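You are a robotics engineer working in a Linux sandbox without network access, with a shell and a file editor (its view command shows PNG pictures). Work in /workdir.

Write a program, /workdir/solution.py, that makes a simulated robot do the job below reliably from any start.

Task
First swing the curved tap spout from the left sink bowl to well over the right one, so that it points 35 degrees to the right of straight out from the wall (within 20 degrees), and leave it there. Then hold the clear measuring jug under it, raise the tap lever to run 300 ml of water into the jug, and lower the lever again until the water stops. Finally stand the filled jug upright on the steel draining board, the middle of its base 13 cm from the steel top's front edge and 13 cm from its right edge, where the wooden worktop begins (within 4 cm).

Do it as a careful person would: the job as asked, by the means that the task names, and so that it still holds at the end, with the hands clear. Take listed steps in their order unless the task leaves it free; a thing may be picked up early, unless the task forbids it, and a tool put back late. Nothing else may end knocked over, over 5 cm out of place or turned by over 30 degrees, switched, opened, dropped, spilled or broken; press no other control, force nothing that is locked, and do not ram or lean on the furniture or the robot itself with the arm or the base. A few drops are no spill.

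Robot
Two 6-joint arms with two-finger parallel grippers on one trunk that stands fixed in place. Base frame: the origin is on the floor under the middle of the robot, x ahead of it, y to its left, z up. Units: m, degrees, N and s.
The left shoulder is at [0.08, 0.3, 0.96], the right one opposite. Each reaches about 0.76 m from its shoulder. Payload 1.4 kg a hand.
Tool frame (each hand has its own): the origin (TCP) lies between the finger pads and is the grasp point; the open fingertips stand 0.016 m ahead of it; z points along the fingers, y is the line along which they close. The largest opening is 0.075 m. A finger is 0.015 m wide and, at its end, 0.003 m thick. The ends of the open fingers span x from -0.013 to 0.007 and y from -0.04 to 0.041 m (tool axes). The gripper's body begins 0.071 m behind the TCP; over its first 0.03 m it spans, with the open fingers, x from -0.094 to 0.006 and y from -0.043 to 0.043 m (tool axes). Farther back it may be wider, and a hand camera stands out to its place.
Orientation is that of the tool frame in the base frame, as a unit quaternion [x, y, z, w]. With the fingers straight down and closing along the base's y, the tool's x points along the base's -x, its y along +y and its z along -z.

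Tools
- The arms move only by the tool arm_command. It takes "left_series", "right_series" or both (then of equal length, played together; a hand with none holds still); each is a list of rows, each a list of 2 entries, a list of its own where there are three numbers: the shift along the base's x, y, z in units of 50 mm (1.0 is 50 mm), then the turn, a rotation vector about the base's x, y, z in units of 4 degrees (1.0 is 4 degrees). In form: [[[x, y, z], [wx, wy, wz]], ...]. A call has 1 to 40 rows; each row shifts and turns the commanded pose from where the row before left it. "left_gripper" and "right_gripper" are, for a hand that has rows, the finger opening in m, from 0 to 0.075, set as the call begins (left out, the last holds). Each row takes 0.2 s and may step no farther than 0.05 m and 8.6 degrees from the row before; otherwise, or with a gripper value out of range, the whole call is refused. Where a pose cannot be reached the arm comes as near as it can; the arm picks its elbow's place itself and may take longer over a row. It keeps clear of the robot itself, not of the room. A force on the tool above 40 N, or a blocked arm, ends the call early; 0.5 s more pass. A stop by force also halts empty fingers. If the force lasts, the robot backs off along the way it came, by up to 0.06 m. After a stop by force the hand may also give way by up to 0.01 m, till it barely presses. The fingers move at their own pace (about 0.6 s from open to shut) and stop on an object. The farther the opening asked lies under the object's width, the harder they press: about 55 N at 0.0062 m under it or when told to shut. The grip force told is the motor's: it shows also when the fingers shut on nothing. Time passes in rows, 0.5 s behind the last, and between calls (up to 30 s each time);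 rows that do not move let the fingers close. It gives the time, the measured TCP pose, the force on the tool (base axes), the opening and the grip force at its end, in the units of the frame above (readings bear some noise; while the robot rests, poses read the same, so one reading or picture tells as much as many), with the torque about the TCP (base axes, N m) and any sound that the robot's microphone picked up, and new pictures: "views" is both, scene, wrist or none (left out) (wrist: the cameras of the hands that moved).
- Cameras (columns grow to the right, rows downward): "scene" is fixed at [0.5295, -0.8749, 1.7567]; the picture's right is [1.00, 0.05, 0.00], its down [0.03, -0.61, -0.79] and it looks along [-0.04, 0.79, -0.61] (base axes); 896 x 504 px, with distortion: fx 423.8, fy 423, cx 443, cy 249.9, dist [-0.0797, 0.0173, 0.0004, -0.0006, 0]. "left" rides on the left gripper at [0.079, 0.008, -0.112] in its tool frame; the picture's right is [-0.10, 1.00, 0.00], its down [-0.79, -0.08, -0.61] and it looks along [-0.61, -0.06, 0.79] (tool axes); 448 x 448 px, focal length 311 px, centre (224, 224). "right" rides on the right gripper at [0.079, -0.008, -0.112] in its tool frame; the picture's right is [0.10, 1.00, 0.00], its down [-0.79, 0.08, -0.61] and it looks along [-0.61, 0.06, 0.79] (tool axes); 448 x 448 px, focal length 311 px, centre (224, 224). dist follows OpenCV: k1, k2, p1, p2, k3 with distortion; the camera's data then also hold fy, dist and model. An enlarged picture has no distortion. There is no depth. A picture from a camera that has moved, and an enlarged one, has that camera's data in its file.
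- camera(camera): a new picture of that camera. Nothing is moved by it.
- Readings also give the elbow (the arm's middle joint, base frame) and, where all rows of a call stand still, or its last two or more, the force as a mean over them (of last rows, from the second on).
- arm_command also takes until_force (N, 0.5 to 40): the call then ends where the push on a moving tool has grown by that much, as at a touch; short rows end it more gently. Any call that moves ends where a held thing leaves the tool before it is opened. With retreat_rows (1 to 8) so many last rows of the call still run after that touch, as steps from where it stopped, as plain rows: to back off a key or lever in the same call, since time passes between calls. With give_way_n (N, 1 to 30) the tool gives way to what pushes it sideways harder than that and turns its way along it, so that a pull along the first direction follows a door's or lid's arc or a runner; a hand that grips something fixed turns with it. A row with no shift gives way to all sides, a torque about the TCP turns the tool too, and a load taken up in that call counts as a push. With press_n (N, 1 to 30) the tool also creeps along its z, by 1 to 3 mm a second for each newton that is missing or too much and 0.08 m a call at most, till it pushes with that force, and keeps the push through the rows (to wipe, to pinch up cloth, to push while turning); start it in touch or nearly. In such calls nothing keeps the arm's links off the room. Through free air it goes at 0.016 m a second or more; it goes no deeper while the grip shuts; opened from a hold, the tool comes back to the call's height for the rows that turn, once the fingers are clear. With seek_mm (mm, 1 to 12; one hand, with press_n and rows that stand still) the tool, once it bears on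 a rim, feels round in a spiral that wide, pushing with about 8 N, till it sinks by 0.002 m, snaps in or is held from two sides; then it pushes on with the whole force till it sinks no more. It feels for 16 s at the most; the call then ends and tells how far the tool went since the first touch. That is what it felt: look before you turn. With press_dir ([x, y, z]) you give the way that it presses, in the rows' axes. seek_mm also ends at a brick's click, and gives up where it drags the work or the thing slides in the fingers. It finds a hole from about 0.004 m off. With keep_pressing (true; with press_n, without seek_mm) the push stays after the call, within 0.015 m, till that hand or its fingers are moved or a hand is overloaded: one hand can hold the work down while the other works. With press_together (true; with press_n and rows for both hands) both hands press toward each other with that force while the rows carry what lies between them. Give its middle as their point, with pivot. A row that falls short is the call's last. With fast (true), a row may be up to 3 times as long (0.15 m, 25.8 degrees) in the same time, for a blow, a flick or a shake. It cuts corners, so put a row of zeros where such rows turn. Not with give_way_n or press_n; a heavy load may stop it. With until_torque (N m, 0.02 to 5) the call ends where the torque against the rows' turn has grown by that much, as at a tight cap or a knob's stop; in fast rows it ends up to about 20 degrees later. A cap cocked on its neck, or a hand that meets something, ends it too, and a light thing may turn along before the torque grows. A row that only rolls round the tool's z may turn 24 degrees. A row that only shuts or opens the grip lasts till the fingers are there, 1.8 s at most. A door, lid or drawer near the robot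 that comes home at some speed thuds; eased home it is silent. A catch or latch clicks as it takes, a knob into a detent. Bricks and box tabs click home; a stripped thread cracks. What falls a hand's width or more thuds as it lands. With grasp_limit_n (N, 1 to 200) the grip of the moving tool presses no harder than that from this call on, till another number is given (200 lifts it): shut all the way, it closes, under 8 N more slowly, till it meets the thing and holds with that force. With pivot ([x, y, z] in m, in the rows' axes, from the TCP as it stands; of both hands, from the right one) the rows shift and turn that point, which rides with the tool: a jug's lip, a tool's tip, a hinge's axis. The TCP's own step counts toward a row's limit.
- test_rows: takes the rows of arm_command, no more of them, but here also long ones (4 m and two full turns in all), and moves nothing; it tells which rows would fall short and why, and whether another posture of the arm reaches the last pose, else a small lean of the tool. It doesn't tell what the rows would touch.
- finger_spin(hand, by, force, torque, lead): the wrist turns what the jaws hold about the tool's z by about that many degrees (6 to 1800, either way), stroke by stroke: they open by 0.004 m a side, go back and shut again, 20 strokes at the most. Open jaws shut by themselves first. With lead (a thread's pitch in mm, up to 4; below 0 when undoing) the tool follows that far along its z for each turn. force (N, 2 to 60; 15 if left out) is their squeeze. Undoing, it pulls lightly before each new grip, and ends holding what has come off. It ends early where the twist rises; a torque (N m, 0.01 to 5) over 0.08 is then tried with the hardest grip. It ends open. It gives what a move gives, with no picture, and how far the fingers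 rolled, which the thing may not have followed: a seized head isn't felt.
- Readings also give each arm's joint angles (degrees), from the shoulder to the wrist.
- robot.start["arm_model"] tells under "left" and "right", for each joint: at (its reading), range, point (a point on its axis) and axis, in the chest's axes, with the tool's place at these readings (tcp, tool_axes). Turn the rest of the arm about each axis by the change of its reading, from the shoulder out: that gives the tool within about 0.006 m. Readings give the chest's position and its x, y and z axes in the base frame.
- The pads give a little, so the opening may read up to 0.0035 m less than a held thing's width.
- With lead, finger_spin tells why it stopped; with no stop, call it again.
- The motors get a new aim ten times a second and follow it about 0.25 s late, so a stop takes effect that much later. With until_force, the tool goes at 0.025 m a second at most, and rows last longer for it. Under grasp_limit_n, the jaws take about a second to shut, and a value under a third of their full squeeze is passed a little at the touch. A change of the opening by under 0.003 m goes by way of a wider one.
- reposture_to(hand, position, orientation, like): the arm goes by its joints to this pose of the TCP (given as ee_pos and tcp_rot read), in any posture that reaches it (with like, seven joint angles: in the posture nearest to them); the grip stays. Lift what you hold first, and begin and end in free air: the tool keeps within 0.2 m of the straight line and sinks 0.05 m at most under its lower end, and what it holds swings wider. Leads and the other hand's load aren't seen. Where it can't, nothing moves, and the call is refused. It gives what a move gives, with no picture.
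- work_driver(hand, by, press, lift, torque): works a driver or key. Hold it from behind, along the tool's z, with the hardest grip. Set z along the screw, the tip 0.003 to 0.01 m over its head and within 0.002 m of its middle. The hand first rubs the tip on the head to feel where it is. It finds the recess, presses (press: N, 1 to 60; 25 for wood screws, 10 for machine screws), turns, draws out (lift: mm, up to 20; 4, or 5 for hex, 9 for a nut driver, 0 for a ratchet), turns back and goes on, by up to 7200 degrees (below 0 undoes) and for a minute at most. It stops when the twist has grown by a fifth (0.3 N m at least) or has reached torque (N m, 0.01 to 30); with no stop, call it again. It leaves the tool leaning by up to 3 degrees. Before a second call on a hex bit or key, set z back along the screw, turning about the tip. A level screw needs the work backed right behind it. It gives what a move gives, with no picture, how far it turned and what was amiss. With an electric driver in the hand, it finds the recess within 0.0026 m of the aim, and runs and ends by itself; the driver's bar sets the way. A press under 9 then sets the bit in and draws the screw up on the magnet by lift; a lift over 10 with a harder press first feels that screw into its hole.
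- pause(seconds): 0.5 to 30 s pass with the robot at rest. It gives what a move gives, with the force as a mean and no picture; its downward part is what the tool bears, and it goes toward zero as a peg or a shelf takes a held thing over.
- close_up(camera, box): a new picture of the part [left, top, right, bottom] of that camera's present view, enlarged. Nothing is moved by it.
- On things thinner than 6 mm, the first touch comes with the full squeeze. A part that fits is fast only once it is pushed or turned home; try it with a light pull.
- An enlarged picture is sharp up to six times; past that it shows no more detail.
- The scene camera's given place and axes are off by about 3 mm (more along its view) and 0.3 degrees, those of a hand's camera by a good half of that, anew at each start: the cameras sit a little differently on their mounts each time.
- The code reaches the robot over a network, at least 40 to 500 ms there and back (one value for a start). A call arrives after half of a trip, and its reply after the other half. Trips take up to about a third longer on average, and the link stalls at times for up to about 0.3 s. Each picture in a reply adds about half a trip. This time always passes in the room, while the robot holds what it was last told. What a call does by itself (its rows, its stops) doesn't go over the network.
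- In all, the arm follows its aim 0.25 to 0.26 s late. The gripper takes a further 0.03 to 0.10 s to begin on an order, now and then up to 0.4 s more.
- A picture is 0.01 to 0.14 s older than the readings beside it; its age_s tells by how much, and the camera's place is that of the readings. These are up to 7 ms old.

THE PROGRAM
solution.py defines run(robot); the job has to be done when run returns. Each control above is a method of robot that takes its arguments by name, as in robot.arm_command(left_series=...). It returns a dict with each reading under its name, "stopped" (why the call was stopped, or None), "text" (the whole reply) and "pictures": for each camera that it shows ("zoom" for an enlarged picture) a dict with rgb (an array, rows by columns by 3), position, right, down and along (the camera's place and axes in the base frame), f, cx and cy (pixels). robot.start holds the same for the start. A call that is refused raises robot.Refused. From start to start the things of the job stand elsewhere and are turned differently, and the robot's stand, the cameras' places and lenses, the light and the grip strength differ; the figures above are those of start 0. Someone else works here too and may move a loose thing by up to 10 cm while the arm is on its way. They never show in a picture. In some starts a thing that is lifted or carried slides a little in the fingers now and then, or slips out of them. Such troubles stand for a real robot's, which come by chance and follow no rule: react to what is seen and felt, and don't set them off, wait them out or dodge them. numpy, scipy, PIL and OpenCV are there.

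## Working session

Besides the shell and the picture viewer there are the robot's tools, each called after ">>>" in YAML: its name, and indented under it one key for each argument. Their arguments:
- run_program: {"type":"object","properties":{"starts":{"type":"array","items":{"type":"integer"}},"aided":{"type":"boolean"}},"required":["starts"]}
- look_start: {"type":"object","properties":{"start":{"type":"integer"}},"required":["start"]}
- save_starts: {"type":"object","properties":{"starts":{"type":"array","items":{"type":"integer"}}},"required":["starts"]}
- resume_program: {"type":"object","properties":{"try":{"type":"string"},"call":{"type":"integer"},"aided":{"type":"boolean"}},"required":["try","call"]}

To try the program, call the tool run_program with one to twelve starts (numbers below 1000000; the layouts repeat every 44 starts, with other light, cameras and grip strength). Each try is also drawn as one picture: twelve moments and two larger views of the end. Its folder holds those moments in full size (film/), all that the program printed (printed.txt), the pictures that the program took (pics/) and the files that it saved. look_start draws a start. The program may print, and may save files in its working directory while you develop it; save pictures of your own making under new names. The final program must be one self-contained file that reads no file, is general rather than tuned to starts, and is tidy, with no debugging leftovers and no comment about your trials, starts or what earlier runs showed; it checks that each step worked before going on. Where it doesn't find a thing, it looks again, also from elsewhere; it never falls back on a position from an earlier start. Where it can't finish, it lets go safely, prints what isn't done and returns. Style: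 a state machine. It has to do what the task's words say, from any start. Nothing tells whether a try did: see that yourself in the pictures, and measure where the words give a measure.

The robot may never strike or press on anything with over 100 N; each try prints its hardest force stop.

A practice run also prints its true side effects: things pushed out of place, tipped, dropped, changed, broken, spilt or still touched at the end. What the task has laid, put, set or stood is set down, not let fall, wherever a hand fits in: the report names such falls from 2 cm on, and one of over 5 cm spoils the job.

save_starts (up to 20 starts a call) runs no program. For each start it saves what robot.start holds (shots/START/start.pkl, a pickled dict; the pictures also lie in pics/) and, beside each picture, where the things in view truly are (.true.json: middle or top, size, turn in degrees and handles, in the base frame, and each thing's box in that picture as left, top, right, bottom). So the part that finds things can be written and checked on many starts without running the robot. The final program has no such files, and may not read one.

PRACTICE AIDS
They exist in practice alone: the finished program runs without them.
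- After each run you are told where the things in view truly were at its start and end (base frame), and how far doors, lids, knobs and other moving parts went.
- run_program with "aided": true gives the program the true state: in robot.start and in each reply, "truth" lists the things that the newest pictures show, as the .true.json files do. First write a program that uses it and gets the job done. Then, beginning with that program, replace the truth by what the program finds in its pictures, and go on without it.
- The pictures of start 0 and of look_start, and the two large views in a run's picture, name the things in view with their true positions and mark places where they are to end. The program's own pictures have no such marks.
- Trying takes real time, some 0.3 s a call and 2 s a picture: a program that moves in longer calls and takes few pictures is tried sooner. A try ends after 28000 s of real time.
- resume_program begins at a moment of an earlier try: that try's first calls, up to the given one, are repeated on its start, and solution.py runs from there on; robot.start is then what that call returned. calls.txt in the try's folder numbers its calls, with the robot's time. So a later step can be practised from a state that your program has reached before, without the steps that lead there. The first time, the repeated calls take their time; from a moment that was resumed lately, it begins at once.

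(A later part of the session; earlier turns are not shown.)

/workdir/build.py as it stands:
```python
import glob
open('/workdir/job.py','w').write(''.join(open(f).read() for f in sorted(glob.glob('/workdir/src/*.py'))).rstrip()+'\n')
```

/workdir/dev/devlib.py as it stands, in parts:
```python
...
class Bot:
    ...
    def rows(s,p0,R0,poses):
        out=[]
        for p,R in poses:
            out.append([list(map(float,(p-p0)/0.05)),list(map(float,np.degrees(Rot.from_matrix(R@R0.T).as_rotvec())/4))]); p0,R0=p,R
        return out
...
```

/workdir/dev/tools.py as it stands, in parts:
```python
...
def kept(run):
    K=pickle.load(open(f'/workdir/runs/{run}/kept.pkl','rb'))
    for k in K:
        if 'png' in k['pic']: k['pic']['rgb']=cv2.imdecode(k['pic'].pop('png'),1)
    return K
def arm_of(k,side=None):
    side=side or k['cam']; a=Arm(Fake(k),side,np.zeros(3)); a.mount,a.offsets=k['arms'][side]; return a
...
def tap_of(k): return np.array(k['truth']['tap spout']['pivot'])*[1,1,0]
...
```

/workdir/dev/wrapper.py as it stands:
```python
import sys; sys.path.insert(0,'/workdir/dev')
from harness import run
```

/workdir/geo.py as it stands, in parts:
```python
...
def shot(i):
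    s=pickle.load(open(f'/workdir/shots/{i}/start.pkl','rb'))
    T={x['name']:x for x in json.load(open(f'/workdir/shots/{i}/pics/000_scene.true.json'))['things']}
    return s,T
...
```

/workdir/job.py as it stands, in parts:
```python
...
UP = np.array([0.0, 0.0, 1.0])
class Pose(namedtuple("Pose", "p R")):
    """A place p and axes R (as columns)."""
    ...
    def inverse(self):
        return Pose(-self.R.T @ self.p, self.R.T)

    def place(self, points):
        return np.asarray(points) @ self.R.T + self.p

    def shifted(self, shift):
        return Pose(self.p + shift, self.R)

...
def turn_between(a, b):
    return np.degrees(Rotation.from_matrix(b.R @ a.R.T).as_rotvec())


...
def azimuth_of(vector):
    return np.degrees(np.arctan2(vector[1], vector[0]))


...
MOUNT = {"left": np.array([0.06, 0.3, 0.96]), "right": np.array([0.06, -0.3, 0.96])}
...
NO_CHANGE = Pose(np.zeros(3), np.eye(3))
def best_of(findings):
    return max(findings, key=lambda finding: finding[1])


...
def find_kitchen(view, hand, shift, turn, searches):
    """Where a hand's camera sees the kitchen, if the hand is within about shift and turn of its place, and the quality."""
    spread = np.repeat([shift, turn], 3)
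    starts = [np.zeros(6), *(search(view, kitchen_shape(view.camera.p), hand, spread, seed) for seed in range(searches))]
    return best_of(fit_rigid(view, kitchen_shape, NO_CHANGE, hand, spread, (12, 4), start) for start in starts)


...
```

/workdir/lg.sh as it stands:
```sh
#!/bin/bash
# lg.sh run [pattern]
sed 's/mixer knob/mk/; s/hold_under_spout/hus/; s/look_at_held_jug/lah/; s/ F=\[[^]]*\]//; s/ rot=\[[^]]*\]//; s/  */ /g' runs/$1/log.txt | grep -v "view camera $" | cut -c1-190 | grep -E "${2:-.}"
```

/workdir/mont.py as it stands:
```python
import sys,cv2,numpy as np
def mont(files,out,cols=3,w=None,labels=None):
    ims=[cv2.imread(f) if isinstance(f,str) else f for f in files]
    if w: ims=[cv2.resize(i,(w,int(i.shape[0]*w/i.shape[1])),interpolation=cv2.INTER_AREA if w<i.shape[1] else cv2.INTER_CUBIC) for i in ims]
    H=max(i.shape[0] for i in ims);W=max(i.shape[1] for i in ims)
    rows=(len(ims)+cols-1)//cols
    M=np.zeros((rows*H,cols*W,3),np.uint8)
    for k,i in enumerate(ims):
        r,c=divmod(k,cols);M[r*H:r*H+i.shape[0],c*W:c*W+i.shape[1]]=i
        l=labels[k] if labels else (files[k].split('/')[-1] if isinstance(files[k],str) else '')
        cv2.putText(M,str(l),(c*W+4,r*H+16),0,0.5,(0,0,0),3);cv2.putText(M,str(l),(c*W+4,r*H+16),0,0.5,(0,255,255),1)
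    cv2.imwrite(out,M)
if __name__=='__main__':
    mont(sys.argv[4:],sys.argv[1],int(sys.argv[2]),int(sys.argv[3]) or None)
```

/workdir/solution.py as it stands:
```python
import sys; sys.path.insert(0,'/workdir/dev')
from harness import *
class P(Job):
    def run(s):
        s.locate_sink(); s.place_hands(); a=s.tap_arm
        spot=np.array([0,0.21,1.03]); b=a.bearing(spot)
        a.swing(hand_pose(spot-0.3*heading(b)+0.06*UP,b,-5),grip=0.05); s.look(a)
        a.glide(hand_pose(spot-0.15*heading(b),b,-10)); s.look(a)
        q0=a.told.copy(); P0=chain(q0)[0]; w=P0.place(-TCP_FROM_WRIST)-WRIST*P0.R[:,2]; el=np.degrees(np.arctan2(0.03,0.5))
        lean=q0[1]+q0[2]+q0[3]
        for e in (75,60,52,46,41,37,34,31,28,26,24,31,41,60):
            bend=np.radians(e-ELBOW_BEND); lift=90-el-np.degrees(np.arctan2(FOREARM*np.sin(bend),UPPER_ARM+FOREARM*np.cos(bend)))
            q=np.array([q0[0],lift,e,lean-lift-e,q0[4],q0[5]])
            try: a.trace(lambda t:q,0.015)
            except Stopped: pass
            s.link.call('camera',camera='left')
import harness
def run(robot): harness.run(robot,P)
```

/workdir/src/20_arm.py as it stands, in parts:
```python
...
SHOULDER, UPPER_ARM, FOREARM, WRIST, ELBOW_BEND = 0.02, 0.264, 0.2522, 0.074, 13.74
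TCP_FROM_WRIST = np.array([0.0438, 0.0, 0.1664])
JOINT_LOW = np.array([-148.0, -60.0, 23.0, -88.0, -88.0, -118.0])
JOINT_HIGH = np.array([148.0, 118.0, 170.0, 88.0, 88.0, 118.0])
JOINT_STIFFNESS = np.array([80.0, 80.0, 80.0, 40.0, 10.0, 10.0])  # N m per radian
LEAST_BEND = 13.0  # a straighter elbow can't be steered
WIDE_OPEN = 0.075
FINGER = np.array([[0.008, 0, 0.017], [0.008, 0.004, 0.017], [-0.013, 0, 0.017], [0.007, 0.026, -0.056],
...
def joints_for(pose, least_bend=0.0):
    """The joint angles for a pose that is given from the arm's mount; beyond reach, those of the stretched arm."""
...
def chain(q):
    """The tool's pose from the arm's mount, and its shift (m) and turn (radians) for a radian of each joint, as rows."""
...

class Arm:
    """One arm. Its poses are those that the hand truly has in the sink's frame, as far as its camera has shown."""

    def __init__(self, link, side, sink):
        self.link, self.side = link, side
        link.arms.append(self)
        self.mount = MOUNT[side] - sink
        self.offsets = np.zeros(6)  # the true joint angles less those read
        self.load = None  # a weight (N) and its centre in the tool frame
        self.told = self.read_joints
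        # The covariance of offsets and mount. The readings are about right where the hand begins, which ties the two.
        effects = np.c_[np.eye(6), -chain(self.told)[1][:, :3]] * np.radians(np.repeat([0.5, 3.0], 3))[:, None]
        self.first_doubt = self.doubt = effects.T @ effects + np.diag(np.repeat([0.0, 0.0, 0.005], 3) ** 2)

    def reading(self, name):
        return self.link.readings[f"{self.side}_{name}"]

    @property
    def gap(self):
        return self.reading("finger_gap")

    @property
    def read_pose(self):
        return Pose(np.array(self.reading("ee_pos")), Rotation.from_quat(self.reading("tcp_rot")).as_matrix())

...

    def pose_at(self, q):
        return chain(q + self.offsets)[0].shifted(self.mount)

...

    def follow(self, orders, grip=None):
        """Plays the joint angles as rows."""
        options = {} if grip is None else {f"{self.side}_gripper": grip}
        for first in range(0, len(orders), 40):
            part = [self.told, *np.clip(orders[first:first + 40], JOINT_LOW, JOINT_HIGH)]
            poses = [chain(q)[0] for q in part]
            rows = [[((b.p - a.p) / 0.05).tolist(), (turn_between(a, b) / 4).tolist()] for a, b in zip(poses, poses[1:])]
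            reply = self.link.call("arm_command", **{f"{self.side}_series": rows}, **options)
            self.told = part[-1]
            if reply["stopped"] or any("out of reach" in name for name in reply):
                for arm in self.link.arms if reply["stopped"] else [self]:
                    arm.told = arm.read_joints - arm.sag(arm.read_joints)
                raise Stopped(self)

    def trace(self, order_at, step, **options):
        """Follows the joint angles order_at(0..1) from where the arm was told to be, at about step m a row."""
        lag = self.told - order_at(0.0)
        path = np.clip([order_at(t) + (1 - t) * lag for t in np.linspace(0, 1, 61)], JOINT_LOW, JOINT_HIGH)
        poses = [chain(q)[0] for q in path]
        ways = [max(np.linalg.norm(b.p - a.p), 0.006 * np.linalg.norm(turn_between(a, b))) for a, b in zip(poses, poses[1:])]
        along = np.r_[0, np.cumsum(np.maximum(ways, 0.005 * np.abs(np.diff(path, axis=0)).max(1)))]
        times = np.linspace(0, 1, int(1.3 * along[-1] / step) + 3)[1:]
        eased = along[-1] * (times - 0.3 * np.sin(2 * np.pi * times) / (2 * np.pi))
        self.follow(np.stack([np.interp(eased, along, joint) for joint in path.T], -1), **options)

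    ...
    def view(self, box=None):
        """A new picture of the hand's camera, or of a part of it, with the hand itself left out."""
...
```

>>> run_program:
  starts: [1,4,6,16]
  aided: true

```text
start 1: the program ran to its end; ended at 62 s after 37 calls; force stops 0; side effects: none; picture: runs/021_start1/film.png
truly, at the start (base frame, m): tap spout middle [0.753, 0.364, 1.173], turned to -45.0 degrees (shut 35.0, open -45.0); measuring jug middle [0.469, -0.202, 0.969], turned 77.0 degrees; steel draining board top [0.515, -0.17, 0.897], turned -90.0 degrees; power button middle [0.331, -0.363, 0.79], slid to -0.0 (shut 0.0, open 0.002)
truly, at the end (base frame, m): tap spout middle [0.753, 0.364, 1.173], turned to -45.0 degrees (shut 35.0, open -45.0); measuring jug middle [0.469, -0.202, 0.969], turned 77.0 degrees; steel draining board top [0.515, -0.17, 0.897], turned -90.0 degrees; tap mixer knob middle [0.79, 0.393, 0.96], turned to 0.0 degrees (shut 0.0, open 60.0); tap lever middle [0.79, 0.387, 1.007], turned to 0.0 degrees (shut 0.0, open 32.0); dish soap bottle middle [0.895, 0.324, 0.984], turned -52.0 degrees; bottle cap middle [0.895, 0.324, 1.064], turned -52.0 degrees; dish soap bottle middle [0.863, 0.264, 0.987], turned -43.0 degrees; bottle cap middle [0.863, 0.264, 1.07], turned -43.0 degrees; wire drying rack middle [0.675, 0.853, 0.907], turned -90.0 degrees
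truly, parts that move: tap spout turns from 35 (shut) to -45 (open) degrees: -45 at the start, -45 to -45 on the way, -45 at the end; power button slides from 0 (shut) to 2 (open) mm: -0 at the start, -0 to -0 on the way, -0 at the end; tap lever turns from 0 (shut) to 32 (open) degrees: 0 at the start, 0 to 0 on the way, 0 at the end; tap mixer knob turns from 0 (shut) to 60 (open) degrees: 0 at the start, 0 to 0 on the way, 0 at the end

start 4: the program ran to its end; ended at 63 s after 37 calls; force stops 0; side effects: none; picture: runs/021_start4/film.png
truly, at the start (base frame, m): tap spout middle [0.753, 0.114, 1.173], turned to -45.0 degrees (shut 35.0, open -45.0); measuring jug middle [0.41, -0.476, 0.969], turned -124.0 degrees; steel draining board top [0.515, -0.42, 0.897], turned -90.0 degrees; power button middle [0.331, -0.614, 0.79], slid to -0.0 (shut 0.0, open 0.002)
truly, at the end (base frame, m): tap spout middle [0.753, 0.114, 1.173], turned to -45.0 degrees (shut 35.0, open -45.0); measuring jug middle [0.41, -0.476, 0.969], turned -124.0 degrees; steel draining board top [0.515, -0.42, 0.897], turned -90.0 degrees; tap mixer knob middle [0.79, 0.143, 0.96], turned to 0.0 degrees (shut 0.0, open 60.0); tap lever middle [0.79, 0.137, 1.007], turned to 0.0 degrees (shut 0.0, open 32.0); dish soap bottle middle [0.895, 0.074, 0.984], turned -52.0 degrees; bottle cap middle [0.895, 0.074, 1.064], turned -52.0 degrees; dish soap bottle middle [0.863, 0.014, 0.987], turned -43.0 degrees; bottle cap middle [0.863, 0.014, 1.07], turned -43.0 degrees; wire drying rack middle [0.675, 0.603, 0.907], turned -90.0 degrees
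truly, parts that move: tap spout turns from 35 (shut) to -45 (open) degrees: -45 at the start, -45 to -45 on the way, -45 at the end; power button slides from 0 (shut) to 2 (open) mm: -0 at the start, -0 to -0 on the way, -0 at the end; tap lever turns from 0 (shut) to 32 (open) degrees: 0 at the start, 0 to 0 on the way, 0 at the end; tap mixer knob turns from 0 (shut) to 60 (open) degrees: 0 at the start, 0 to 0 on the way, 0 at the end

start 6: the program ran to its end; ended at 80 s after 38 calls; force stops 0; side effects: none; picture: runs/021_start6/film.png
truly, at the start (base frame, m): tap spout middle [0.753, 0.164, 1.173], turned to -45.0 degrees (shut 35.0, open -45.0); measuring jug middle [0.531, -0.336, 0.969], turned -167.0 degrees; steel draining board top [0.515, -0.37, 0.897], turned -90.0 degrees; power button middle [0.331, -0.564, 0.79], slid to -0.0 (shut 0.0, open 0.002); tap mixer knob middle [0.79, 0.193, 0.96], turned to 0.0 degrees (shut 0.0, open 60.0); tap lever middle [0.79, 0.187, 1.007], turned to 0.0 degrees (shut 0.0, open 32.0); wire drying rack middle [0.675, 0.653, 0.907], turned -90.0 degrees; left sink door middle [0.344, 0.416, 0.503], turned to 0.0 degrees (shut 0.0, open 105.0); dish soap bottle middle [0.895, 0.124, 0.984], turned -52.0 degrees; dish soap bottle middle [0.863, 0.064, 0.987], turned -43.0 degrees
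truly, at the end (base frame, m): tap spout middle [0.753, 0.164, 1.173], turned to -45.0 degrees (shut 35.0, open -45.0); measuring jug middle [0.531, -0.336, 0.969], turned -167.0 degrees; steel draining board top [0.515, -0.37, 0.897], turned -90.0 degrees; tap mixer knob middle [0.79, 0.193, 0.96], turned to 0.0 degrees (shut 0.0, open 60.0); tap lever middle [0.79, 0.187, 1.007], turned to 0.0 degrees (shut 0.0, open 32.0); dish soap bottle middle [0.895, 0.124, 0.984], turned -52.0 degrees; bottle cap middle [0.895, 0.124, 1.064], turned -52.0 degrees; dish soap bottle middle [0.863, 0.064, 0.987], turned -43.0 degrees; bottle cap middle [0.863, 0.064, 1.07], turned -43.0 degrees; wire drying rack middle [0.675, 0.653, 0.907], turned -90.0 degrees
truly, parts that move: tap spout turns from 35 (shut) to -45 (open) degrees: -45 at the start, -45 to -45 on the way, -45 at the end; power button slides from 0 (shut) to 2 (open) mm: -0 at the start, -0 to -0 on the way, -0 at the end; tap mixer knob turns from 0 (shut) to 60 (open) degrees: 0 at the start, 0 to 0 on the way, 0 at the end; tap lever turns from 0 (shut) to 32 (open) degrees: 0 at the start, 0 to 0 on the way, 0 at the end; left sink door turns from 0 (shut) to 105 (open) degrees: 0 at the start, 0 to 0 on the way, 0 at the end

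start 16: the program ran to its end; ended at 70 s after 37 calls; force stops 3, the hardest at 40 N; side effects: none; picture: runs/021_start16/film.png
truly, at the start (base frame, m): tap spout middle [0.753, 0.164, 1.173], turned to -45.0 degrees (shut 35.0, open -45.0); measuring jug middle [0.6, -0.46, 0.969], turned -8.0 degrees; steel draining board top [0.515, -0.37, 0.897], turned -90.0 degrees; power button middle [0.331, -0.564, 0.79], slid to -0.0 (shut 0.0, open 0.002)
truly, at the end (base frame, m): tap spout middle [0.753, 0.164, 1.173], turned to -45.0 degrees (shut 35.0, open -45.0); measuring jug middle [0.6, -0.46, 0.969], turned -8.0 degrees; steel draining board top [0.515, -0.37, 0.897], turned -90.0 degrees; tap mixer knob middle [0.79, 0.193, 0.96], turned to 0.0 degrees (shut 0.0, open 60.0); tap lever middle [0.79, 0.187, 1.007], turned to 0.0 degrees (shut 0.0, open 32.0); dish soap bottle middle [0.895, 0.124, 0.984], turned -52.0 degrees; bottle cap middle [0.895, 0.124, 1.064], turned -52.0 degrees; dish soap bottle middle [0.863, 0.064, 0.987], turned -43.0 degrees; bottle cap middle [0.863, 0.064, 1.07], turned -43.0 degrees; wire drying rack middle [0.675, 0.653, 0.907], turned -90.0 degrees
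truly, parts that move: tap spout turns from 35 (shut) to -45 (open) degrees: -45 at the start, -45 to -45 on the way, -45 at the end; power button slides from 0 (shut) to 2 (open) mm: -0 at the start, -0 to -0 on the way, -0 at the end; tap lever turns from 0 (shut) to 32 (open) degrees: 0 at the start, 0 to 0 on the way, 0 at the end; tap mixer knob turns from 0 (shut) to 60 (open) degrees: 0 at the start, 0 to 0 on the way, 0 at the end
```

```bash
cd /workdir && cp dev/wrapper.py solution.py && cat > t33.py <<'E'
import sys; sys.path.insert(0,'dev')
from tools import *
def one(run):
    K=kept(run); L=[k for k in K if k['cam']=='left'][-14:]; out=[]; corr=NO_CHANGE; rows=[]
    for n,l in enumerate(L):
        a=arm_of(l); q=a.read_joints; hand=a.pose; v=a.view()
        c=[find_kitchen(v,hand.p,0.012,2,1)]
        v.camera=corr@v.camera; P,ql=find_kitchen(v,(corr@hand).p,0.008,1.2,1); c.append((corr.inverse()@P,ql))
        P,ql=best_of(c); corr=P.inverse(); T=(P.inverse()@hand).shifted(tap_of(l)); qt=joints_for(T.shifted(-MOUNT['left']))
        out.append(f"{n} q {q[1:4].round(1)} true-q {(qt-q).round(1)} {ql:.2f} read {a.read_pose.p.round(3)} true {T.p.round(3)} d {((T.p-a.read_pose.p)*1000).round()} {turn_between(a.read_pose,T).round(1)} F {l['read']['left_wrist_force']}")
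        rows.append((q,T,ql))
    return run+f" offs {a.offsets.round(1)} mount {((a.mount+tap_of(l)-MOUNT['left'])*1000).round()}\n"+'\n'.join(out),rows
with Pool(2) as p: R=p.map(one,[f'021_start{i}' for i in (1,4,6,16)])
for r,_ in R: print(r)
pickle.dump(R,open('dev/k33.pkl','wb'))
E
python3 t33.py | sed 's/  */ /g'; ./lg.sh 021_start16 "^#.* l at" | tail -15
```

```text
021_start1 offs [-0.2 -0.2 0.3 -7.9 -0.4 -4.1] mount [-34. 4. 6.]
0 q [ 55.8 75.8 -44.2] true-q [ 1.5 -7.4 12.7 -13. -1.9 -4.5] 0.40 read [0.729 0.517 0.957] true [0.697 0.516 0.997] d [-32. -2. 40.] [-1.6 -8.6 -0.9] F [-1.8, -0.3, 1.7]
1 q [ 63.1 60.7 -36.5] true-q [ 1.6 -8.5 16.4 -16. -2.3 -4.5] 0.43 read [0.759 0.526 0.96 ] true [0.725 0.526 0.996] d [-34. -0. 36.] [-1.5 -8.9 -1.2] F [-6.8, -1.0, 1.8]
2 q [ 67. 52.7 -32.3] true-q [ 1.5 -9.8 19.1 -17.3 -2.2 -4.5] 0.44 read [0.771 0.53 0.961] true [0.736 0.529 0.996] d [-35. -1. 36.] [-1.5 -8.8 -1.2] F [-9.2, -3.0, 1.1]
3 q [ 70.1 46.4 -28.9] true-q [ 1.5 -11.7 22.4 -18.6 -2. -4.5] 0.43 read [0.78 0.533 0.961] true [0.743 0.531 0.999] d [-37. -2. 38.] [-1.5 -8.8 -1. ] F [-6.3, -1.1, 1.3]
4 q [ 72.5 41.4 -26.3] true-q [ 1.5 -13. 25.7 -20.8 -2.1 -4.5] 0.43 read [0.785 0.534 0.962] true [0.746 0.531 0.998] d [-39. -3. 36.] [-1.5 -9. -1.2] F [-9.6, -2.1, 0.5]
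5 q [ 74.9 36.4 -24. ] true-q [ 1.4 -15.1 29.6 -22.4 -2. -4.5] 0.43 read [0.79 0.536 0.964] true [0.748 0.532 1. ] d [-42. -4. 36.] [-1.6 -8.8 -1.1] F [5.7, 2.6, 0.6]
6 q [ 77.1 32.3 -21.8] true-q [ 1.5 -17.7 34.6 -25.1 -2. -4.5] 0.42 read [0.793 0.537 0.961] true [0.746 0.532 0.999] d [-47. -5. 39.] [-1.4 -9.1 -1. ] F [10.1, 3.1, 0.9]
7 q [ 78.8 30. -20.1] true-q [ 1.3 -19.4 38.2 -27.1 -1.8 -4.5] 0.43 read [0.794 0.538 0.951] true [0.745 0.53 0.989] d [-50. -7. 39.] [-1.5 -9.2 -0.9] F [10.3, 4.9, 0.7]
8 q [ 82.1 26.8 -17.4] true-q [ 1.4 -22.7 43. -30.1 -2. -4.6] 0.44 read [0.795 0.537 0.924] true [0.742 0.529 0.977] d [-53. -8. 53.] [ -1.2 -10.5 -0.9] F [4.6, 1.4, -1.6]
9 q [ 81.9 26.7 -18.4] true-q [ 1.3 -23.4 46.3 -30.6 -1.9 -4.6] 0.44 read [0.796 0.538 0.932] true [0.735 0.527 0.969] d [-60. -11. 37.] [-1.8 -8.6 -0.8] F [11.6, 4.2, -2.9]
10 q [ 83.7 23.2 -15.5] true-q [ 1.3 -26.2 50.2 -34. -2. -4.4] 0.44 read [0.796 0.538 0.925] true [0.734 0.525 0.978] d [-62. -12. 53.] [ -0.9 -10.6 -0.9] F [11.4, 4.1, -3.3]
11 q [ 76.4 31.9 -22.8] true-q [ 1.4 -20.9 47.4 -29. -1.9 -4.5] 0.41 read [0.794 0.537 0.978] true [0.721 0.522 0.965] d [-73. -15. -13.] [-3.4 -3.6 -1. ] F [-16.2, -4.8, 2.0]
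12 q [ 71.8 42.5 -27.5] true-q [ 1.4 -13.9 35.8 -21.1 -1.8 -4.6] 0.27 read [0.784 0.534 0.966] true [0.722 0.523 0.931] d [-62. -11. -35.] [-4.6 -0.6 -0.6] F [-16.8, -4.5, 1.0]
13 q [ 65.1 61. -35.6] true-q [ 1.5 -8.8 18.2 -15.8 -2.1 -4.6] 0.33 read [0.757 0.525 0.929] true [0.721 0.523 0.954] d [-36. -2. 25.] [-2.3 -7.4 -0.8] F [4.5, 1.7, -2.7]
021_start4 offs [-0.6 0.2 0.3 2.5 1.5 1. ] mount [ 8. -1. 4.]
0 q [ 55.9 75.6 -55.2] true-q [-1. 1.9 -3.7 4.8 2.1 1.2] 0.42 read [0.766 0.289 1.005] true [0.774 0.284 0.991] d [ 9. -5. -14.] [0.8 3.1 1.4] F [-12.0, 0.3, 2.4]
1 q [ 62.9 60.9 -47.5] true-q [-1. 2.6 -4.9 5.4 2.1 1.2] 0.43 read [0.796 0.29 1.008] true [0.805 0.285 0.993] d [ 9. -5. -14.] [0.8 3.1 1.4] F [-8.9, -0.1, -0.4]
2 q [ 66.9 52.9 -43.4] true-q [-0.8 2.8 -5.2 5.7 1.8 1.1] 0.42 read [0.809 0.29 1.008] true [0.817 0.286 0.993] d [ 8. -4. -16.] [0.8 3.3 1.2] F [-10.6, 0.1, 1.0]
3 q [ 69.4 47.6 -40.8] true-q [-0.9 3.5 -6.2 5.9 2. 1.2] 0.42 read [0.816 0.29 1.01 ] true [0.825 0.285 0.993] d [ 8. -5. -17.] [0.8 3.1 1.3] F [-9.8, -0.2, 0.4]
4 q [ 71.8 42.5 -38. ] true-q [-0.8 3.6 -7. 6.8 1.7 1.1] 0.42 read [0.822 0.29 1.01 ] true [0.83 0.286 0.995] d [ 7. -5. -16.] [0.8 3.4 1.1] F [-12.1, 0.4, 0.8]
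5 q [ 73.6 38.9 -36.3] true-q [-0.8 4.2 -7.8 6.8 1.9 1.1] 0.41 read [0.826 0.29 1.011] true [0.833 0.286 0.994] d [ 7. -5. -17.] [0.7 3.2 1.2] F [-10.8, -0.4, 0.9]
6 q [ 75.5 35.2 -34.5] true-q [-0.7 4.5 -8.6 7.5 1.7 1.2] 0.40 read [0.83 0.29 1.011] true [0.836 0.286 0.994] d [ 6. -4. -16.] [0.9 3.3 1.1] F [-12.7, -0.2, 1.6]
7 q [ 76.7 33. -33.6] true-q [-0.8 4.4 -8.5 7.5 1.7 1.1] 0.41 read [0.832 0.29 1.01 ] true [0.837 0.286 0.994] d [ 6. -5. -16.] [0.8 3.3 1.1] F [-10.9, -1.2, 0.2]
8 q [ 78. 30.2 -32. ] true-q [-0.7 3.1 -6.3 6.7 1.6 1.3] 0.40 read [0.833 0.29 1.01 ] true [0.837 0.287 0.995] d [ 4. -4. -16.] [1. 3.6 1.1] F [-12.0, -0.4, 0.4]
9 q [ 79. 28.2 -30.9] true-q [-0.8 2.7 -5.4 6. 1.8 1.2] 0.41 read [0.835 0.291 1.009] true [0.838 0.286 0.994] d [ 3. -4. -15.] [0.8 3.3 1.2] F [-13.7, -0.2, 0.3]
10 q [ 79.8 26.5 -30. ] true-q [-0.8 1.3 -2. 4.1 1.8 1.2] 0.41 read [0.836 0.291 1.009] true [0.837 0.286 0.993] d [ 2. -5. -17.] [0.8 3.3 1.2] F [-13.9, 0.4, 0.7]
11 q [ 78.7 31.1 -31.8] true-q [-0.7 3.9 -8. 7.9 1.5 1.1] 0.41 read [0.834 0.291 0.991] true [0.838 0.287 0.976] d [ 4. -4. -16.] [0.8 3.8 1. ] F [14.0, -1.4, -2.3]
12 q [ 74.4 40.6 -36.7] true-q [-0.7 3.2 -6.7 7.3 1.6 1.3] 0.42 read [0.826 0.291 0.987] true [0.832 0.287 0.972] d [ 6. -4. -15.] [1.1 3.8 1.1] F [8.3, -0.3, -1.7]
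13 q [ 65.1 59.7 -46.5] true-q [-0.9 2.3 -4.5 5.6 2. 1.1] 0.42 read [0.799 0.29 0.987] true [0.806 0.286 0.972] d [ 7. -5. -15.] [0.7 3.4 1.3] F [14.6, -0.6, -3.5]
021_start6 offs [-0.1 0.4 -0.1 3.7 -1.5 1. ] mount [12. 1. 3.]
0 q [ 55.8 75.6 -55.6] true-q [ 0.2 3.4 -6. 6.7 -1.8 1. ] 0.41 read [0.764 0.341 1.008] true [0.779 0.34 0.988] d [ 14. -2. -20.] [ 1.1 4.1 -1.4] F [-11.4, -1.5, 2.7]
1 q [ 63. 60.9 -48.2] true-q [ 0.2 4.3 -7.3 7.1 -1.9 1. ] 0.41 read [0.794 0.343 1.01 ] true [0.808 0.341 0.987] d [ 13. -1. -23.] [ 1.2 4.2 -1.4] F [-9.0, -0.6, 1.4]
2 q [ 66.9 52.8 -44. ] true-q [ 0.2 5. -8.6 7.8 -1.8 1. ] 0.41 read [0.808 0.343 1.011] true [0.82 0.342 0.987] d [ 13. -1. -24.] [ 1.1 4.3 -1.3] F [-10.2, -0.1, 1.0]
3 q [ 70. 46.6 -40.9] true-q [ 0.2 5.4 -9.5 8.5 -2. 1.1] 0.41 read [0.816 0.344 1.012] true [0.828 0.343 0.988] d [ 11. -1. -24.] [ 1.2 4.4 -1.5] F [-11.9, -0.1, 1.4]
4 q [ 72.7 40.9 -37.9] true-q [ 0.2 6.1 -10.9 9.1 -1.8 1.2] 0.40 read [0.823 0.344 1.012] true [0.833 0.343 0.988] d [ 10. -1. -24.] [ 1.3 4.4 -1.3] F [-13.4, -0.9, 1.1]
5 q [ 74. 38.1 -36.4] true-q [ 0.2 6.6 -12.2 9.8 -1.8 1. ] 0.41 read [0.826 0.344 1.013] true [0.836 0.343 0.99 ] d [ 10. -1. -24.] [ 1.1 4.4 -1.4] F [-12.9, -0.5, 0.4]
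6 q [ 75.4 35.4 -34.8] true-q [ 0.2 7.2 -13.3 10.2 -1.8 1. ] 0.41 read [0.828 0.345 1.012] true [0.837 0.343 0.987] d [ 9. -2. -24.] [ 1.2 4.3 -1.4] F [-16.1, -2.3, 1.8]
7 q [ 76.3 33.6 -34.2] true-q [ 0.2 4.5 -7.9 7.9 -1.7 1.2] 0.40 read [0.83 0.345 1.012] true [0.836 0.343 0.988] d [ 6. -1. -24.] [ 1.3 4.6 -1.2] F [-13.9, -0.9, 0.0]
8 q [ 78.6 29. -31.9] true-q [ 0.2 1.7 -1.6 4.2 -1.7 1.2] 0.42 read [0.833 0.344 1.012] true [0.835 0.343 0.986] d [ 2. -2. -26.] [ 1.3 4.3 -1.3] F [-17.6, -0.9, 1.6]
9 q [ 79.5 27.4 -31.3] true-q [ 0.1 -0.5 1.4 3.6 -1.7 1. ] 0.37 read [0.834 0.345 1.012] true [0.834 0.342 0.991] d [ 0. -3. -21.] [ 1. 4.6 -1.3] F [-23.2, -0.9, 1.3]
10 q [ 79.5 28.2 -30.6] true-q [ 0.2 0.1 1.5 2.4 -1.8 1.1] 0.41 read [0.834 0.345 1.001] true [0.834 0.343 0.975] d [ -0. -2. -25.] [ 1.1 4.2 -1.4] F [-26.1, -2.2, 0.5]
11 q [ 77.9 32.9 -31.5] true-q [ 0.4 4. -7.6 8.8 -2. 1.2] 0.35 read [0.832 0.344 0.985] true [0.835 0.344 0.962] d [ 4. 0. -23.] [ 1.2 5.2 -1.4] F [13.7, 0.9, -1.7]
12 q [ 73.4 42.2 -36. ] true-q [ 0.4 4.9 -10.2 10.2 -2. 1.1] 0.32 read [0.823 0.343 0.983] true [0.831 0.344 0.963] d [ 8. 1. -20.] [ 1.1 5. -1.5] F [10.4, 1.0, -1.8]
13 q [ 64.4 60.6 -45.6] true-q [ 0.2 2.7 -5.6 8.3 -1.7 1. ] 0.36 read [0.796 0.342 0.984] true [0.805 0.341 0.962] d [ 9. -1. -22.] [ 0.9 5.5 -1.3] F [8.7, 0.5, -2.4]
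021_start16 offs [-0.6 -0.5 -0.2 6.6 -0.2 -5.1] mount [23. 6. -9.]
0 q [ 55.8 75.7 -57.9] true-q [ 0.1 5.9 -10.1 10.4 -0.7 -5. ] 0.47 read [0.763 0.341 1.017] true [0.787 0.338 0.984] d [ 24. -3. -33.] [-5.1 6. -1.7] F [-6.5, -0.2, 1.6]
1 q [ 63.1 60.5 -50.1] true-q [ 0.2 7.5 -13.2 12. -0.8 -5. ] 0.45 read [0.794 0.343 1.02 ] true [0.817 0.34 0.986] d [ 23. -3. -34.] [-5. 6. -1.8] F [-11.0, 0.4, 1.5]
2 q [ 66.7 53.1 -46.3] true-q [ 0.2 9. -15.9 13.1 -0.9 -5. ] 0.46 read [0.806 0.344 1.021] true [0.828 0.341 0.985] d [ 22. -3. -36.] [-5. 6. -1.9] F [-13.1, 0.7, 2.0]
3 q [ 69.6 47.1 -43.4] true-q [ 0.2 9.6 -17.6 14.2 -0.8 -4.9] 0.46 read [0.815 0.344 1.022] true [0.834 0.341 0.988] d [ 19. -3. -35.] [-5. 6. -1.8] F [-9.7, 0.0, 0.3]
4 q [ 72.3 41.9 -40.7] true-q [ 0.2 14.1 -25.7 17.4 -0.9 -5. ] 0.45 read [0.821 0.344 1.022] true [0.839 0.341 0.983] d [ 18. -3. -39.] [-4.9 5.7 -1.8] F [-13.0, 0.4, 1.2]
5 q [ 73.9 38.3 -38.9] true-q [ 0.1 13.5 -24.6 17.2 -0.8 -5. ] 0.46 read [0.825 0.345 1.023] true [0.839 0.341 0.985] d [ 14. -3. -38.] [-5. 5.9 -1.8] F [-17.6, -0.5, 1.3]
6 q [ 75.3 35.2 -37. ] true-q [ 0.2 8.7 -14.8 12.2 -0.9 -5. ] 0.46 read [0.827 0.345 1.024] true [0.838 0.341 0.985] d [ 11. -4. -39.] [-5. 5.9 -1.9] F [-11.1, -0.3, 1.4]
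7 q [ 76.9 32.7 -35.8] true-q [ 0.1 4.6 -6.6 8.2 -0.7 -5. ] 0.45 read [0.83 0.345 1.02 ] true [0.836 0.341 0.982] d [ 6. -4. -38.] [-5. 5.9 -1.7] F [-14.1, -1.0, 1.6]
8 q [ 77.4 33. -33.7] true-q [ 0.2 3.2 -6.2 7.5 -0.8 -5. ] 0.38 read [0.831 0.345 1.002] true [0.835 0.343 0.981] d [ 4. -3. -21.] [-5. 4.3 -1.5] F [11.3, 1.4, -2.0]
9 q [ 76.9 32.4 -34. ] true-q [ 0.3 2.8 -4.7 8.2 -1. -5. ] 0.42 read [0.83 0.346 1.014] true [0.834 0.343 0.984] d [ 4. -3. -30.] [-5.1 6. -1.7] F [7.8, 0.3, -1.4]
10 q [ 76.4 33. -34.2] true-q [ 0.3 2.5 -4.5 8.2 -1. -5. ] 0.40 read [0.83 0.346 1.016] true [0.834 0.343 0.987] d [ 4. -3. -29.] [-5. 6. -1.7] F [-11.2, 0.3, -0.2]
11 q [ 77.2 32.5 -35.5] true-q [ 0.3 2.7 -3.7 7.8 -1.1 -4.9] 0.47 read [0.83 0.345 1.016] true [0.834 0.342 0.979] d [ 4. -3. -37.] [-5. 6.6 -1.9] F [-17.9, -1.0, 0.8]
12 q [ 74.2 39.5 -39.7] true-q [ 0.2 13.4 -25.8 17.3 -0.8 -5. ] 0.46 read [0.824 0.345 1.012] true [0.84 0.342 0.985] d [ 15. -3. -27.] [-4.9 4.6 -1.8] F [14.1, 0.4, -2.0]
13 q [ 64.9 59.1 -49.6] true-q [ 0.1 7.1 -12.9 12.5 -0.7 -5.1] 0.45 read [0.798 0.343 1.007] true [0.819 0.34 0.972] d [ 21. -3. -35.] [-5.1 6.4 -1.6] F [9.7, 1.1, -1.9]
#8 t=33.9 glide l at=[-0.153 0.202 1.03 ] err=[-3 -2 0] gap=0.0503 
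#10 t=39.9 l at=[-0.001 0.208 0.987] err=[-2 0 7] gap=0.0503 
#12 t=42.9 l at=[0.03 0.209 0.99 ] err=[-2 0 9] gap=0.0503 
#14 t=45.2 l at=[0.042 0.21 0.991] err=[-2 0 9] gap=0.0503 
#16 t=47.4 l at=[0.05 0.21 0.992] err=[-2 0 10] gap=0.0503 
#18 t=49.5 l at=[0.056 0.211 0.992] err=[-2 0 8] gap=0.0503 
#20 t=51.5 l at=[0.06 0.211 0.993] err=[-2 1 10] gap=0.0503 
#22 t=53.4 l at=[0.063 0.211 0.994] err=[-2 1 10] gap=0.0503 
#24 t=55.4 l at=[0.065 0.211 0.99 ] err=[-2 0 6] gap=0.0503 
#26 t=57.3 l at=[0.065 0.211 0.972] err=[ -2 1 -12] gap=0.0503 stopped in row 3 (left hand): the force on the tool passed its limit at 40 N (the readings are from after the stop); the comman
#28 t=59.7 l at=[0.065 0.212 0.984] err=[-4 1 0] gap=0.0503 stopped in row 5 (left hand): the force on the tool passed its limit at 40 N (the readings are from after the stop); the commanded
#30 t=61.9 l at=[0.064 0.212 0.986] err=[-5 1 2] gap=0.0503 stopped in row 5 (left hand): the force on the tool passed its limit at 40 N (the readings are from after the stop); the commanded
#32 t=63.6 l at=[0.065 0.211 0.986] err=[-1 1 2] gap=0.0503 {'the left upper arm leant on something, up to 6 N': ''}
#34 t=66.3 l at=[0.059 0.211 0.983] err=[ 1 1 -1] gap=0.0503 
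#36 t=69.7 l at=[0.033 0.209 0.976] err=[ 2 0 -5] gap=0.0503 
```

```bash
cd /workdir
./lg.sh 021_start1 "^#.* l at" | tail -8 | cut -c1-40; cat > t34.py <<'E'
import sys; sys.path.insert(0,'dev')
from tools import *
import geo
from scipy.optimize import least_squares
R=pickle.load(open('dev/k33.pkl','rb'))
D=[]
for (txt,rows),i,n in zip(R,(1,4,6,16),(8,11,8,7)):
    s,T=geo.shot(i); q0=joints_for(Pose(np.array(s['left_ee_pos']),Rotation.from_quat(s['left_tcp_rot']).as_matrix()).shifted(-MOUNT['left']))
    D.append((q0,rows[:n])); print(q0.round(1))
def err(q,off,shift,lam):
    m=chain(q)[1]; return off+np.degrees(np.linalg.solve(m@m.T+lam**2*np.eye(6),m[:,:3]@shift))
for lam in (0.008,0.012,0.015,0.02):
  tot=0
  for q0,rows in D:
    def res(x):
        o=[]
        for q,T,ql in rows:
            P=chain(q+err(q,np.r_[0,0,0,x[:3]],x[3:6]/1000,lam))[0].shifted(MOUNT['left']+x[6:9]/1000)
            o+=[*((P.p-T.p)*1000),*turn_between(P,T)*4]
        return np.r_[o,x[6:9]*0.3]
    r=least_squares(res,np.zeros(9)); x=r.x; tot+=r.cost
    print(lam,x.round(1),'tie',(-np.radians(np.r_[0,0,0,x[:3]])@chain(q0)[1][:,:3]*1000).round(1),np.abs(r.fun[:-3]).max().round(1),round(r.cost))
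  print(tot)
E
python3 t34.py
```

```text
#22 t=48.4 l at=[-0.027 0.206 1. ] err=[
#24 t=50.0 l at=[-0.025 0.207 0.99 ] err
#26 t=51.7 l at=[-0.023 0.207 0.963] err
#28 t=53.1 l at=[-0.023 0.207 0.971] err
#30 t=54.5 l at=[-0.022 0.208 0.964] err
#32 t=56.5 l at=[-0.027 0.206 1.017] err
#34 t=58.7 l at=[-0.036 0.203 1.006] err
#36 t=61.8 l at=[-0.061 0.195 0.969] err
[-0.3  5.  86.8 88.4 -0.3  0.2]
[-0.1  4.8 87.4 87.6 -0.3  0.2]
[ 0.3 52.2 51.2 76.5 -0.3  0.4]
[ 0.4  4.4 87.2 85.2 -0.6  0.3]
0.008 [ -8.1  -0.6  -4.4 -27.5   7.1   3.3  -6.9  -2.5   0.6] tie [-33.7   5.2   6.3] 2.2 19
0.008 [ 3.3  1.   1.  10.4 -8.4 -1.2 -1.6  0.1 -0.2] tie [13.8 -3.8 -2.4] 1.7 10
0.008 [ 4.2 -1.6  1.1 16.1  2.8 -4.4 -1.9 -0.1 -0.5] tie [17.8  4.  -3.2] 3.2 9
0.008 [ 6.2 -0.7 -4.9 24.2  2.9 -7.8  0.2 -0.  -1.4] tie [26.   5.9 -3.3] 2.7 15
52.49647269700994
0.012 [ -8.1  -0.6  -4.4 -30.4   6.2   3.3  -3.5  -1.3   0.6] tie [-33.7   5.2   6.3] 2.2 16
0.012 [ 3.3  1.   1.  10.7 -8.4 -1.2 -1.7  0.1 -0.2] tie [13.8 -3.8 -2.4] 1.6 10
0.012 [ 4.2 -1.6  1.1 16.1  2.8 -4.4 -1.8 -0.1 -0.5] tie [17.8  4.  -3.2] 3.2 9
0.012 [ 6.2 -0.7 -4.9 24.6  3.  -7.8  0.1 -0.  -1.4] tie [26.   5.9 -3.3] 2.6 15
50.430292173720915
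0.015 [ -8.1  -0.6  -4.4 -33.6   5.1   3.3   0.1  -0.    0.7] tie [-33.8   5.2   6.3] 2.2 16
0.015 [ 3.3  1.   1.  10.9 -8.4 -1.2 -1.7  0.1 -0.2] tie [13.8 -3.8 -2.4] 1.6 10
0.015 [ 4.2 -1.6  1.1 16.1  2.8 -4.4 -1.6 -0.  -0.5] tie [17.8  4.  -3.2] 3.2 9
0.015 [ 6.2 -0.7 -4.9 24.9  3.  -7.8  0.1 -0.  -1.4] tie [26.   5.9 -3.3] 2.6 15
50.59368561719265
0.02 [ -8.1  -0.6  -4.4 -41.    2.8   3.4   8.3   2.9   0.7] tie [-33.8   5.2   6.3] 2.5 25
0.02 [ 3.3  1.   1.  11.1 -8.4 -1.2 -1.5  0.1 -0.2] tie [13.8 -3.8 -2.4] 1.6 10
0.02 [ 4.2 -1.6  1.1 16.   2.8 -4.5 -1.3 -0.  -0.5] tie [17.8  4.  -3.2] 3.2 9
0.02 [ 6.2 -0.7 -4.9 25.4  3.  -7.8  0.2 -0.  -1.3] tie [26.   5.9 -3.3] 2.6 16
60.77602572704102
```

```bash
cd /workdir && python3 - <<'E'
import re
s=open('src/20_arm.py').read()
a=s.index('class Arm:'); b=s.index('    def reading(self, name):')
s=s[:a]+'''class Arm:
    """One arm. Its poses are those that the hand truly has in the sink's frame, as far as its camera has shown."""

    def __init__(self, link, side, sink):
        self.link, self.side = link, side
        link.arms.append(self)
        self.mount = MOUNT[side] - sink
        self.offsets = np.zeros(6)  # of the joints, from their readings
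        self.doubt = np.diag(FIRST_DOUBT**2)  # the covariance of offsets and mount
        self.load = None  # a weight (N) and its centre in the tool frame
        self.told = self.read_joints
        self.first_motion = chain(self.told)[1][:, :3]

'''+s[b:]
a=s.index('    def pose_at(self, q):'); b=s.index('    def follow(self')
s=s[:a]+'''    def error(self, q):
        """The true joint angles less the readings q: the offsets, and what undoes the shift they give the first posture."""
        motion, shift = chain(q)[1], self.offsets @ self.first_motion
        return self.offsets - np.linalg.solve(motion @ motion.T + 0.015**2 * np.eye(6), motion[:, :3] @ shift)

    def pose_at(self, q):
        return chain(q + self.error(q))[0].shifted(self.mount)

    def least_bend(self, pose):
        """The straightest that the elbow truly gets on the way to this pose; its error grows as the arm stretches."""
        out = pose.place(-TCP_FROM_WRIST) - self.mount
        shift, bends = np.radians(self.offsets) @ self.first_motion @ out / np.linalg.norm(out), np.radians(np.arange(LEAST_BEND, 40))
        return np.degrees(bends + max(shift, 0) / 0.129 * bends / (bends**2 + 0.143**2)).min()

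    def joints(self, pose):
        """The readings at which the hand is at this pose, or as near it as the arm reaches."""
        q = true = joints_for(pose.shifted(-self.mount), self.least_bend(pose))
        for _ in range(10):
            q = true - self.error(q)
        return q

    def sag(self, q):
        """How far the load bends the soft joints."""
        if self.load is None:
            return np.zeros(6)
        (tool, motion), (weight, centre) = chain(q + self.error(q)), self.load
        return np.degrees(motion @ np.r_[-weight * UP, np.cross(tool.R @ centre, -weight * UP)] / JOINT_STIFFNESS)

    def order_for(self, pose):
        q = self.joints(pose)
        return q - self.sag(q)

    def bearing(self, point):
        return azimuth_of(point - self.mount)

    def ease(self, pose):
        """How far inside its range the arm is at this pose, in degrees; below zero it can't be reached."""
        true, wrist = joints_for(pose.shifted(-self.mount)), pose.place(-TCP_FROM_WRIST) - self.mount
        q = np.array([true, true - self.error(true)])
        return min((q - JOINT_LOW).min(), (JOINT_HIGH - q).min(), true[2] - ELBOW_BEND - self.least_bend(pose),
                   400 * (np.hypot(*wrist[:2]) - 0.13))

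    def learn(self, seen):
        """A Kalman step for the offsets and the mount: the hand was seen at this pose, by things about 0.3 m ahead."""
        def miss_with(state):
            self.offsets, self.mount = state[:6], state[6:]
            pose = self.pose
            return np.r_[seen.p - pose.p, turn_between(pose, seen)]

        doubt, blur = self.doubt + np.diag(DRIFT**2), np.diag(np.repeat([0.0012, 0.2], 3))
        blur[:3, 3:] = np.cross(seen.R @ [-0.09, 0.0, 0.29], np.radians(blur[3:, 3:])).T
        state = before = np.r_[self.offsets, self.mount]
        for _ in range(3):
            slope = np.stack([miss_with(state) - miss_with(state + d) for d in 1e-4 * np.eye(9)], -1) / 1e-4
            miss = miss_with(state) + slope @ (state - before)
            if miss @ np.linalg.solve(slope @ doubt @ slope.T + blur @ blur.T, miss) > 40:
                doubt = doubt + np.diag(FIRST_DOUBT**2)
            gain = doubt @ slope.T @ np.linalg.inv(slope @ doubt @ slope.T + blur @ blur.T)
            state = before + gain @ miss
        self.offsets, self.mount, self.doubt = state[:6], state[6:], doubt - gain @ slope @ doubt

'''+s[b:]
s=s.replace('''        along = np.r_[0, np.cumsum(np.maximum(ways, 0.005 * np.abs(np.diff(path, axis=0)).max(1)))]
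''','''        turns, slips = (np.abs(np.diff(angles, axis=0)).max(1) for angles in (path, [self.error(q) for q in path]))
        along = np.r_[0, np.cumsum(np.max([ways, 0.005 * turns, step / 0.8 * slips], axis=0))]
''')
s=s.replace('''        """Follows the joint angles order_at(0..1) from where the arm was told to be, at about step m a row."""''','''        """Follows the joint angles order_at(0..1) from where the arm was told to be, at about step m a row.

        Where the joints' errors change much it goes slower, since they change at a limited pace."""''')
s=s.replace('''WIDE_OPEN =''','''FIRST_DOUBT, DRIFT = np.repeat([0.5, 3.0, 0.007], 3), np.repeat([0.15, 0.3, 0.0015], 3)  # arm, wrist, mount
WIDE_OPEN =''')
s=s.replace("JOINT_LOW = np.array([-148.0, -60.0, 23.0,","JOINT_LOW = np.array([-148.0, -60.0, 20.0,")
open('src/20_arm.py','w').write(s)
E
python3 build.py; cat t28.py | head -30; grep -n "arm.joints\|\.joints(" src/*.py
```

```text
import sys; sys.path.insert(0,'dev')
from tools import *
from geo import shot
def sight(args):
    run,side=args; K=kept(run); s,T=shot(int(run.split('start')[1])); o=tap_of(K[0]) if 'tap spout' in K[0]['truth'] else np.array(T['tap spout']['pivot'])*[1,1,0]
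    q0=joints_for(Pose(np.array(s[side+'_ee_pos'])-MOUNT[side],Rotation.from_quat(s[side+'_tcp_rot']).as_matrix()))
    out=[]; a=None
    for k,k2 in zip(K,K[1:]+K[-1:]):
        if run<'016':
            if k['tag'][0]!=side[0].upper() or not k['tag'][1].isdigit(): continue
            first=a is None
            if first: F=Fake(k); a=Arm(F,side,o)
            F.set(k); v=a.view(); M,q=find_kitchen(v,a.pose.p,0.015,3.5 if first else 2,3); S=M.inverse()@a.pose
            if q>0.16: a.learn(S)
        else:
            if k['cam']!=side or 'look/' not in k['tag'] or (run=='016_start1' and k['n']>60): continue
            a=arm_of(k); a.mount,a.offsets=k2['arms'][side]; v=a.view(); M,q=find_kitchen(v,a.pose.p,0.008,1.5,2); S=M.inverse()@a.pose
        out.append(dict(q=a.read_joints,S=S,ql=q,tag=k['tag'],load=0 if k.get('held') is None else 1.8+k['volume']/100))
    return run,side,q0,MOUNT[side]-o,out
if __name__=='__main__':
    runs=[f'016_start{i}' for i in(1,7,10,15)]+[f'015_start{i}' for i in(1,3,7,8,11,15,22,28)]
    with Pool(2) as p: R=p.map(sight,[(r,s) for r in runs for s in('left','right')],1)
    pickle.dump(R,open('dev/k28.pkl','wb'))
    for r in R: print(r[0],r[1],[round(o['ql'],2) for o in r[4]])
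src/20_arm.py:138:        q = self.joints(pose)
src/20_arm.py:213:            if not within < np.linalg.norm(self.pose_at(self.joints(pose)).p - self.pose.p) < 0.06:
src/20_arm.py:215:            order = self.told + self.joints(pose) - self.read_joints
src/40_job.py:151:        sideways = abs(arm.joints(back)[4])
```

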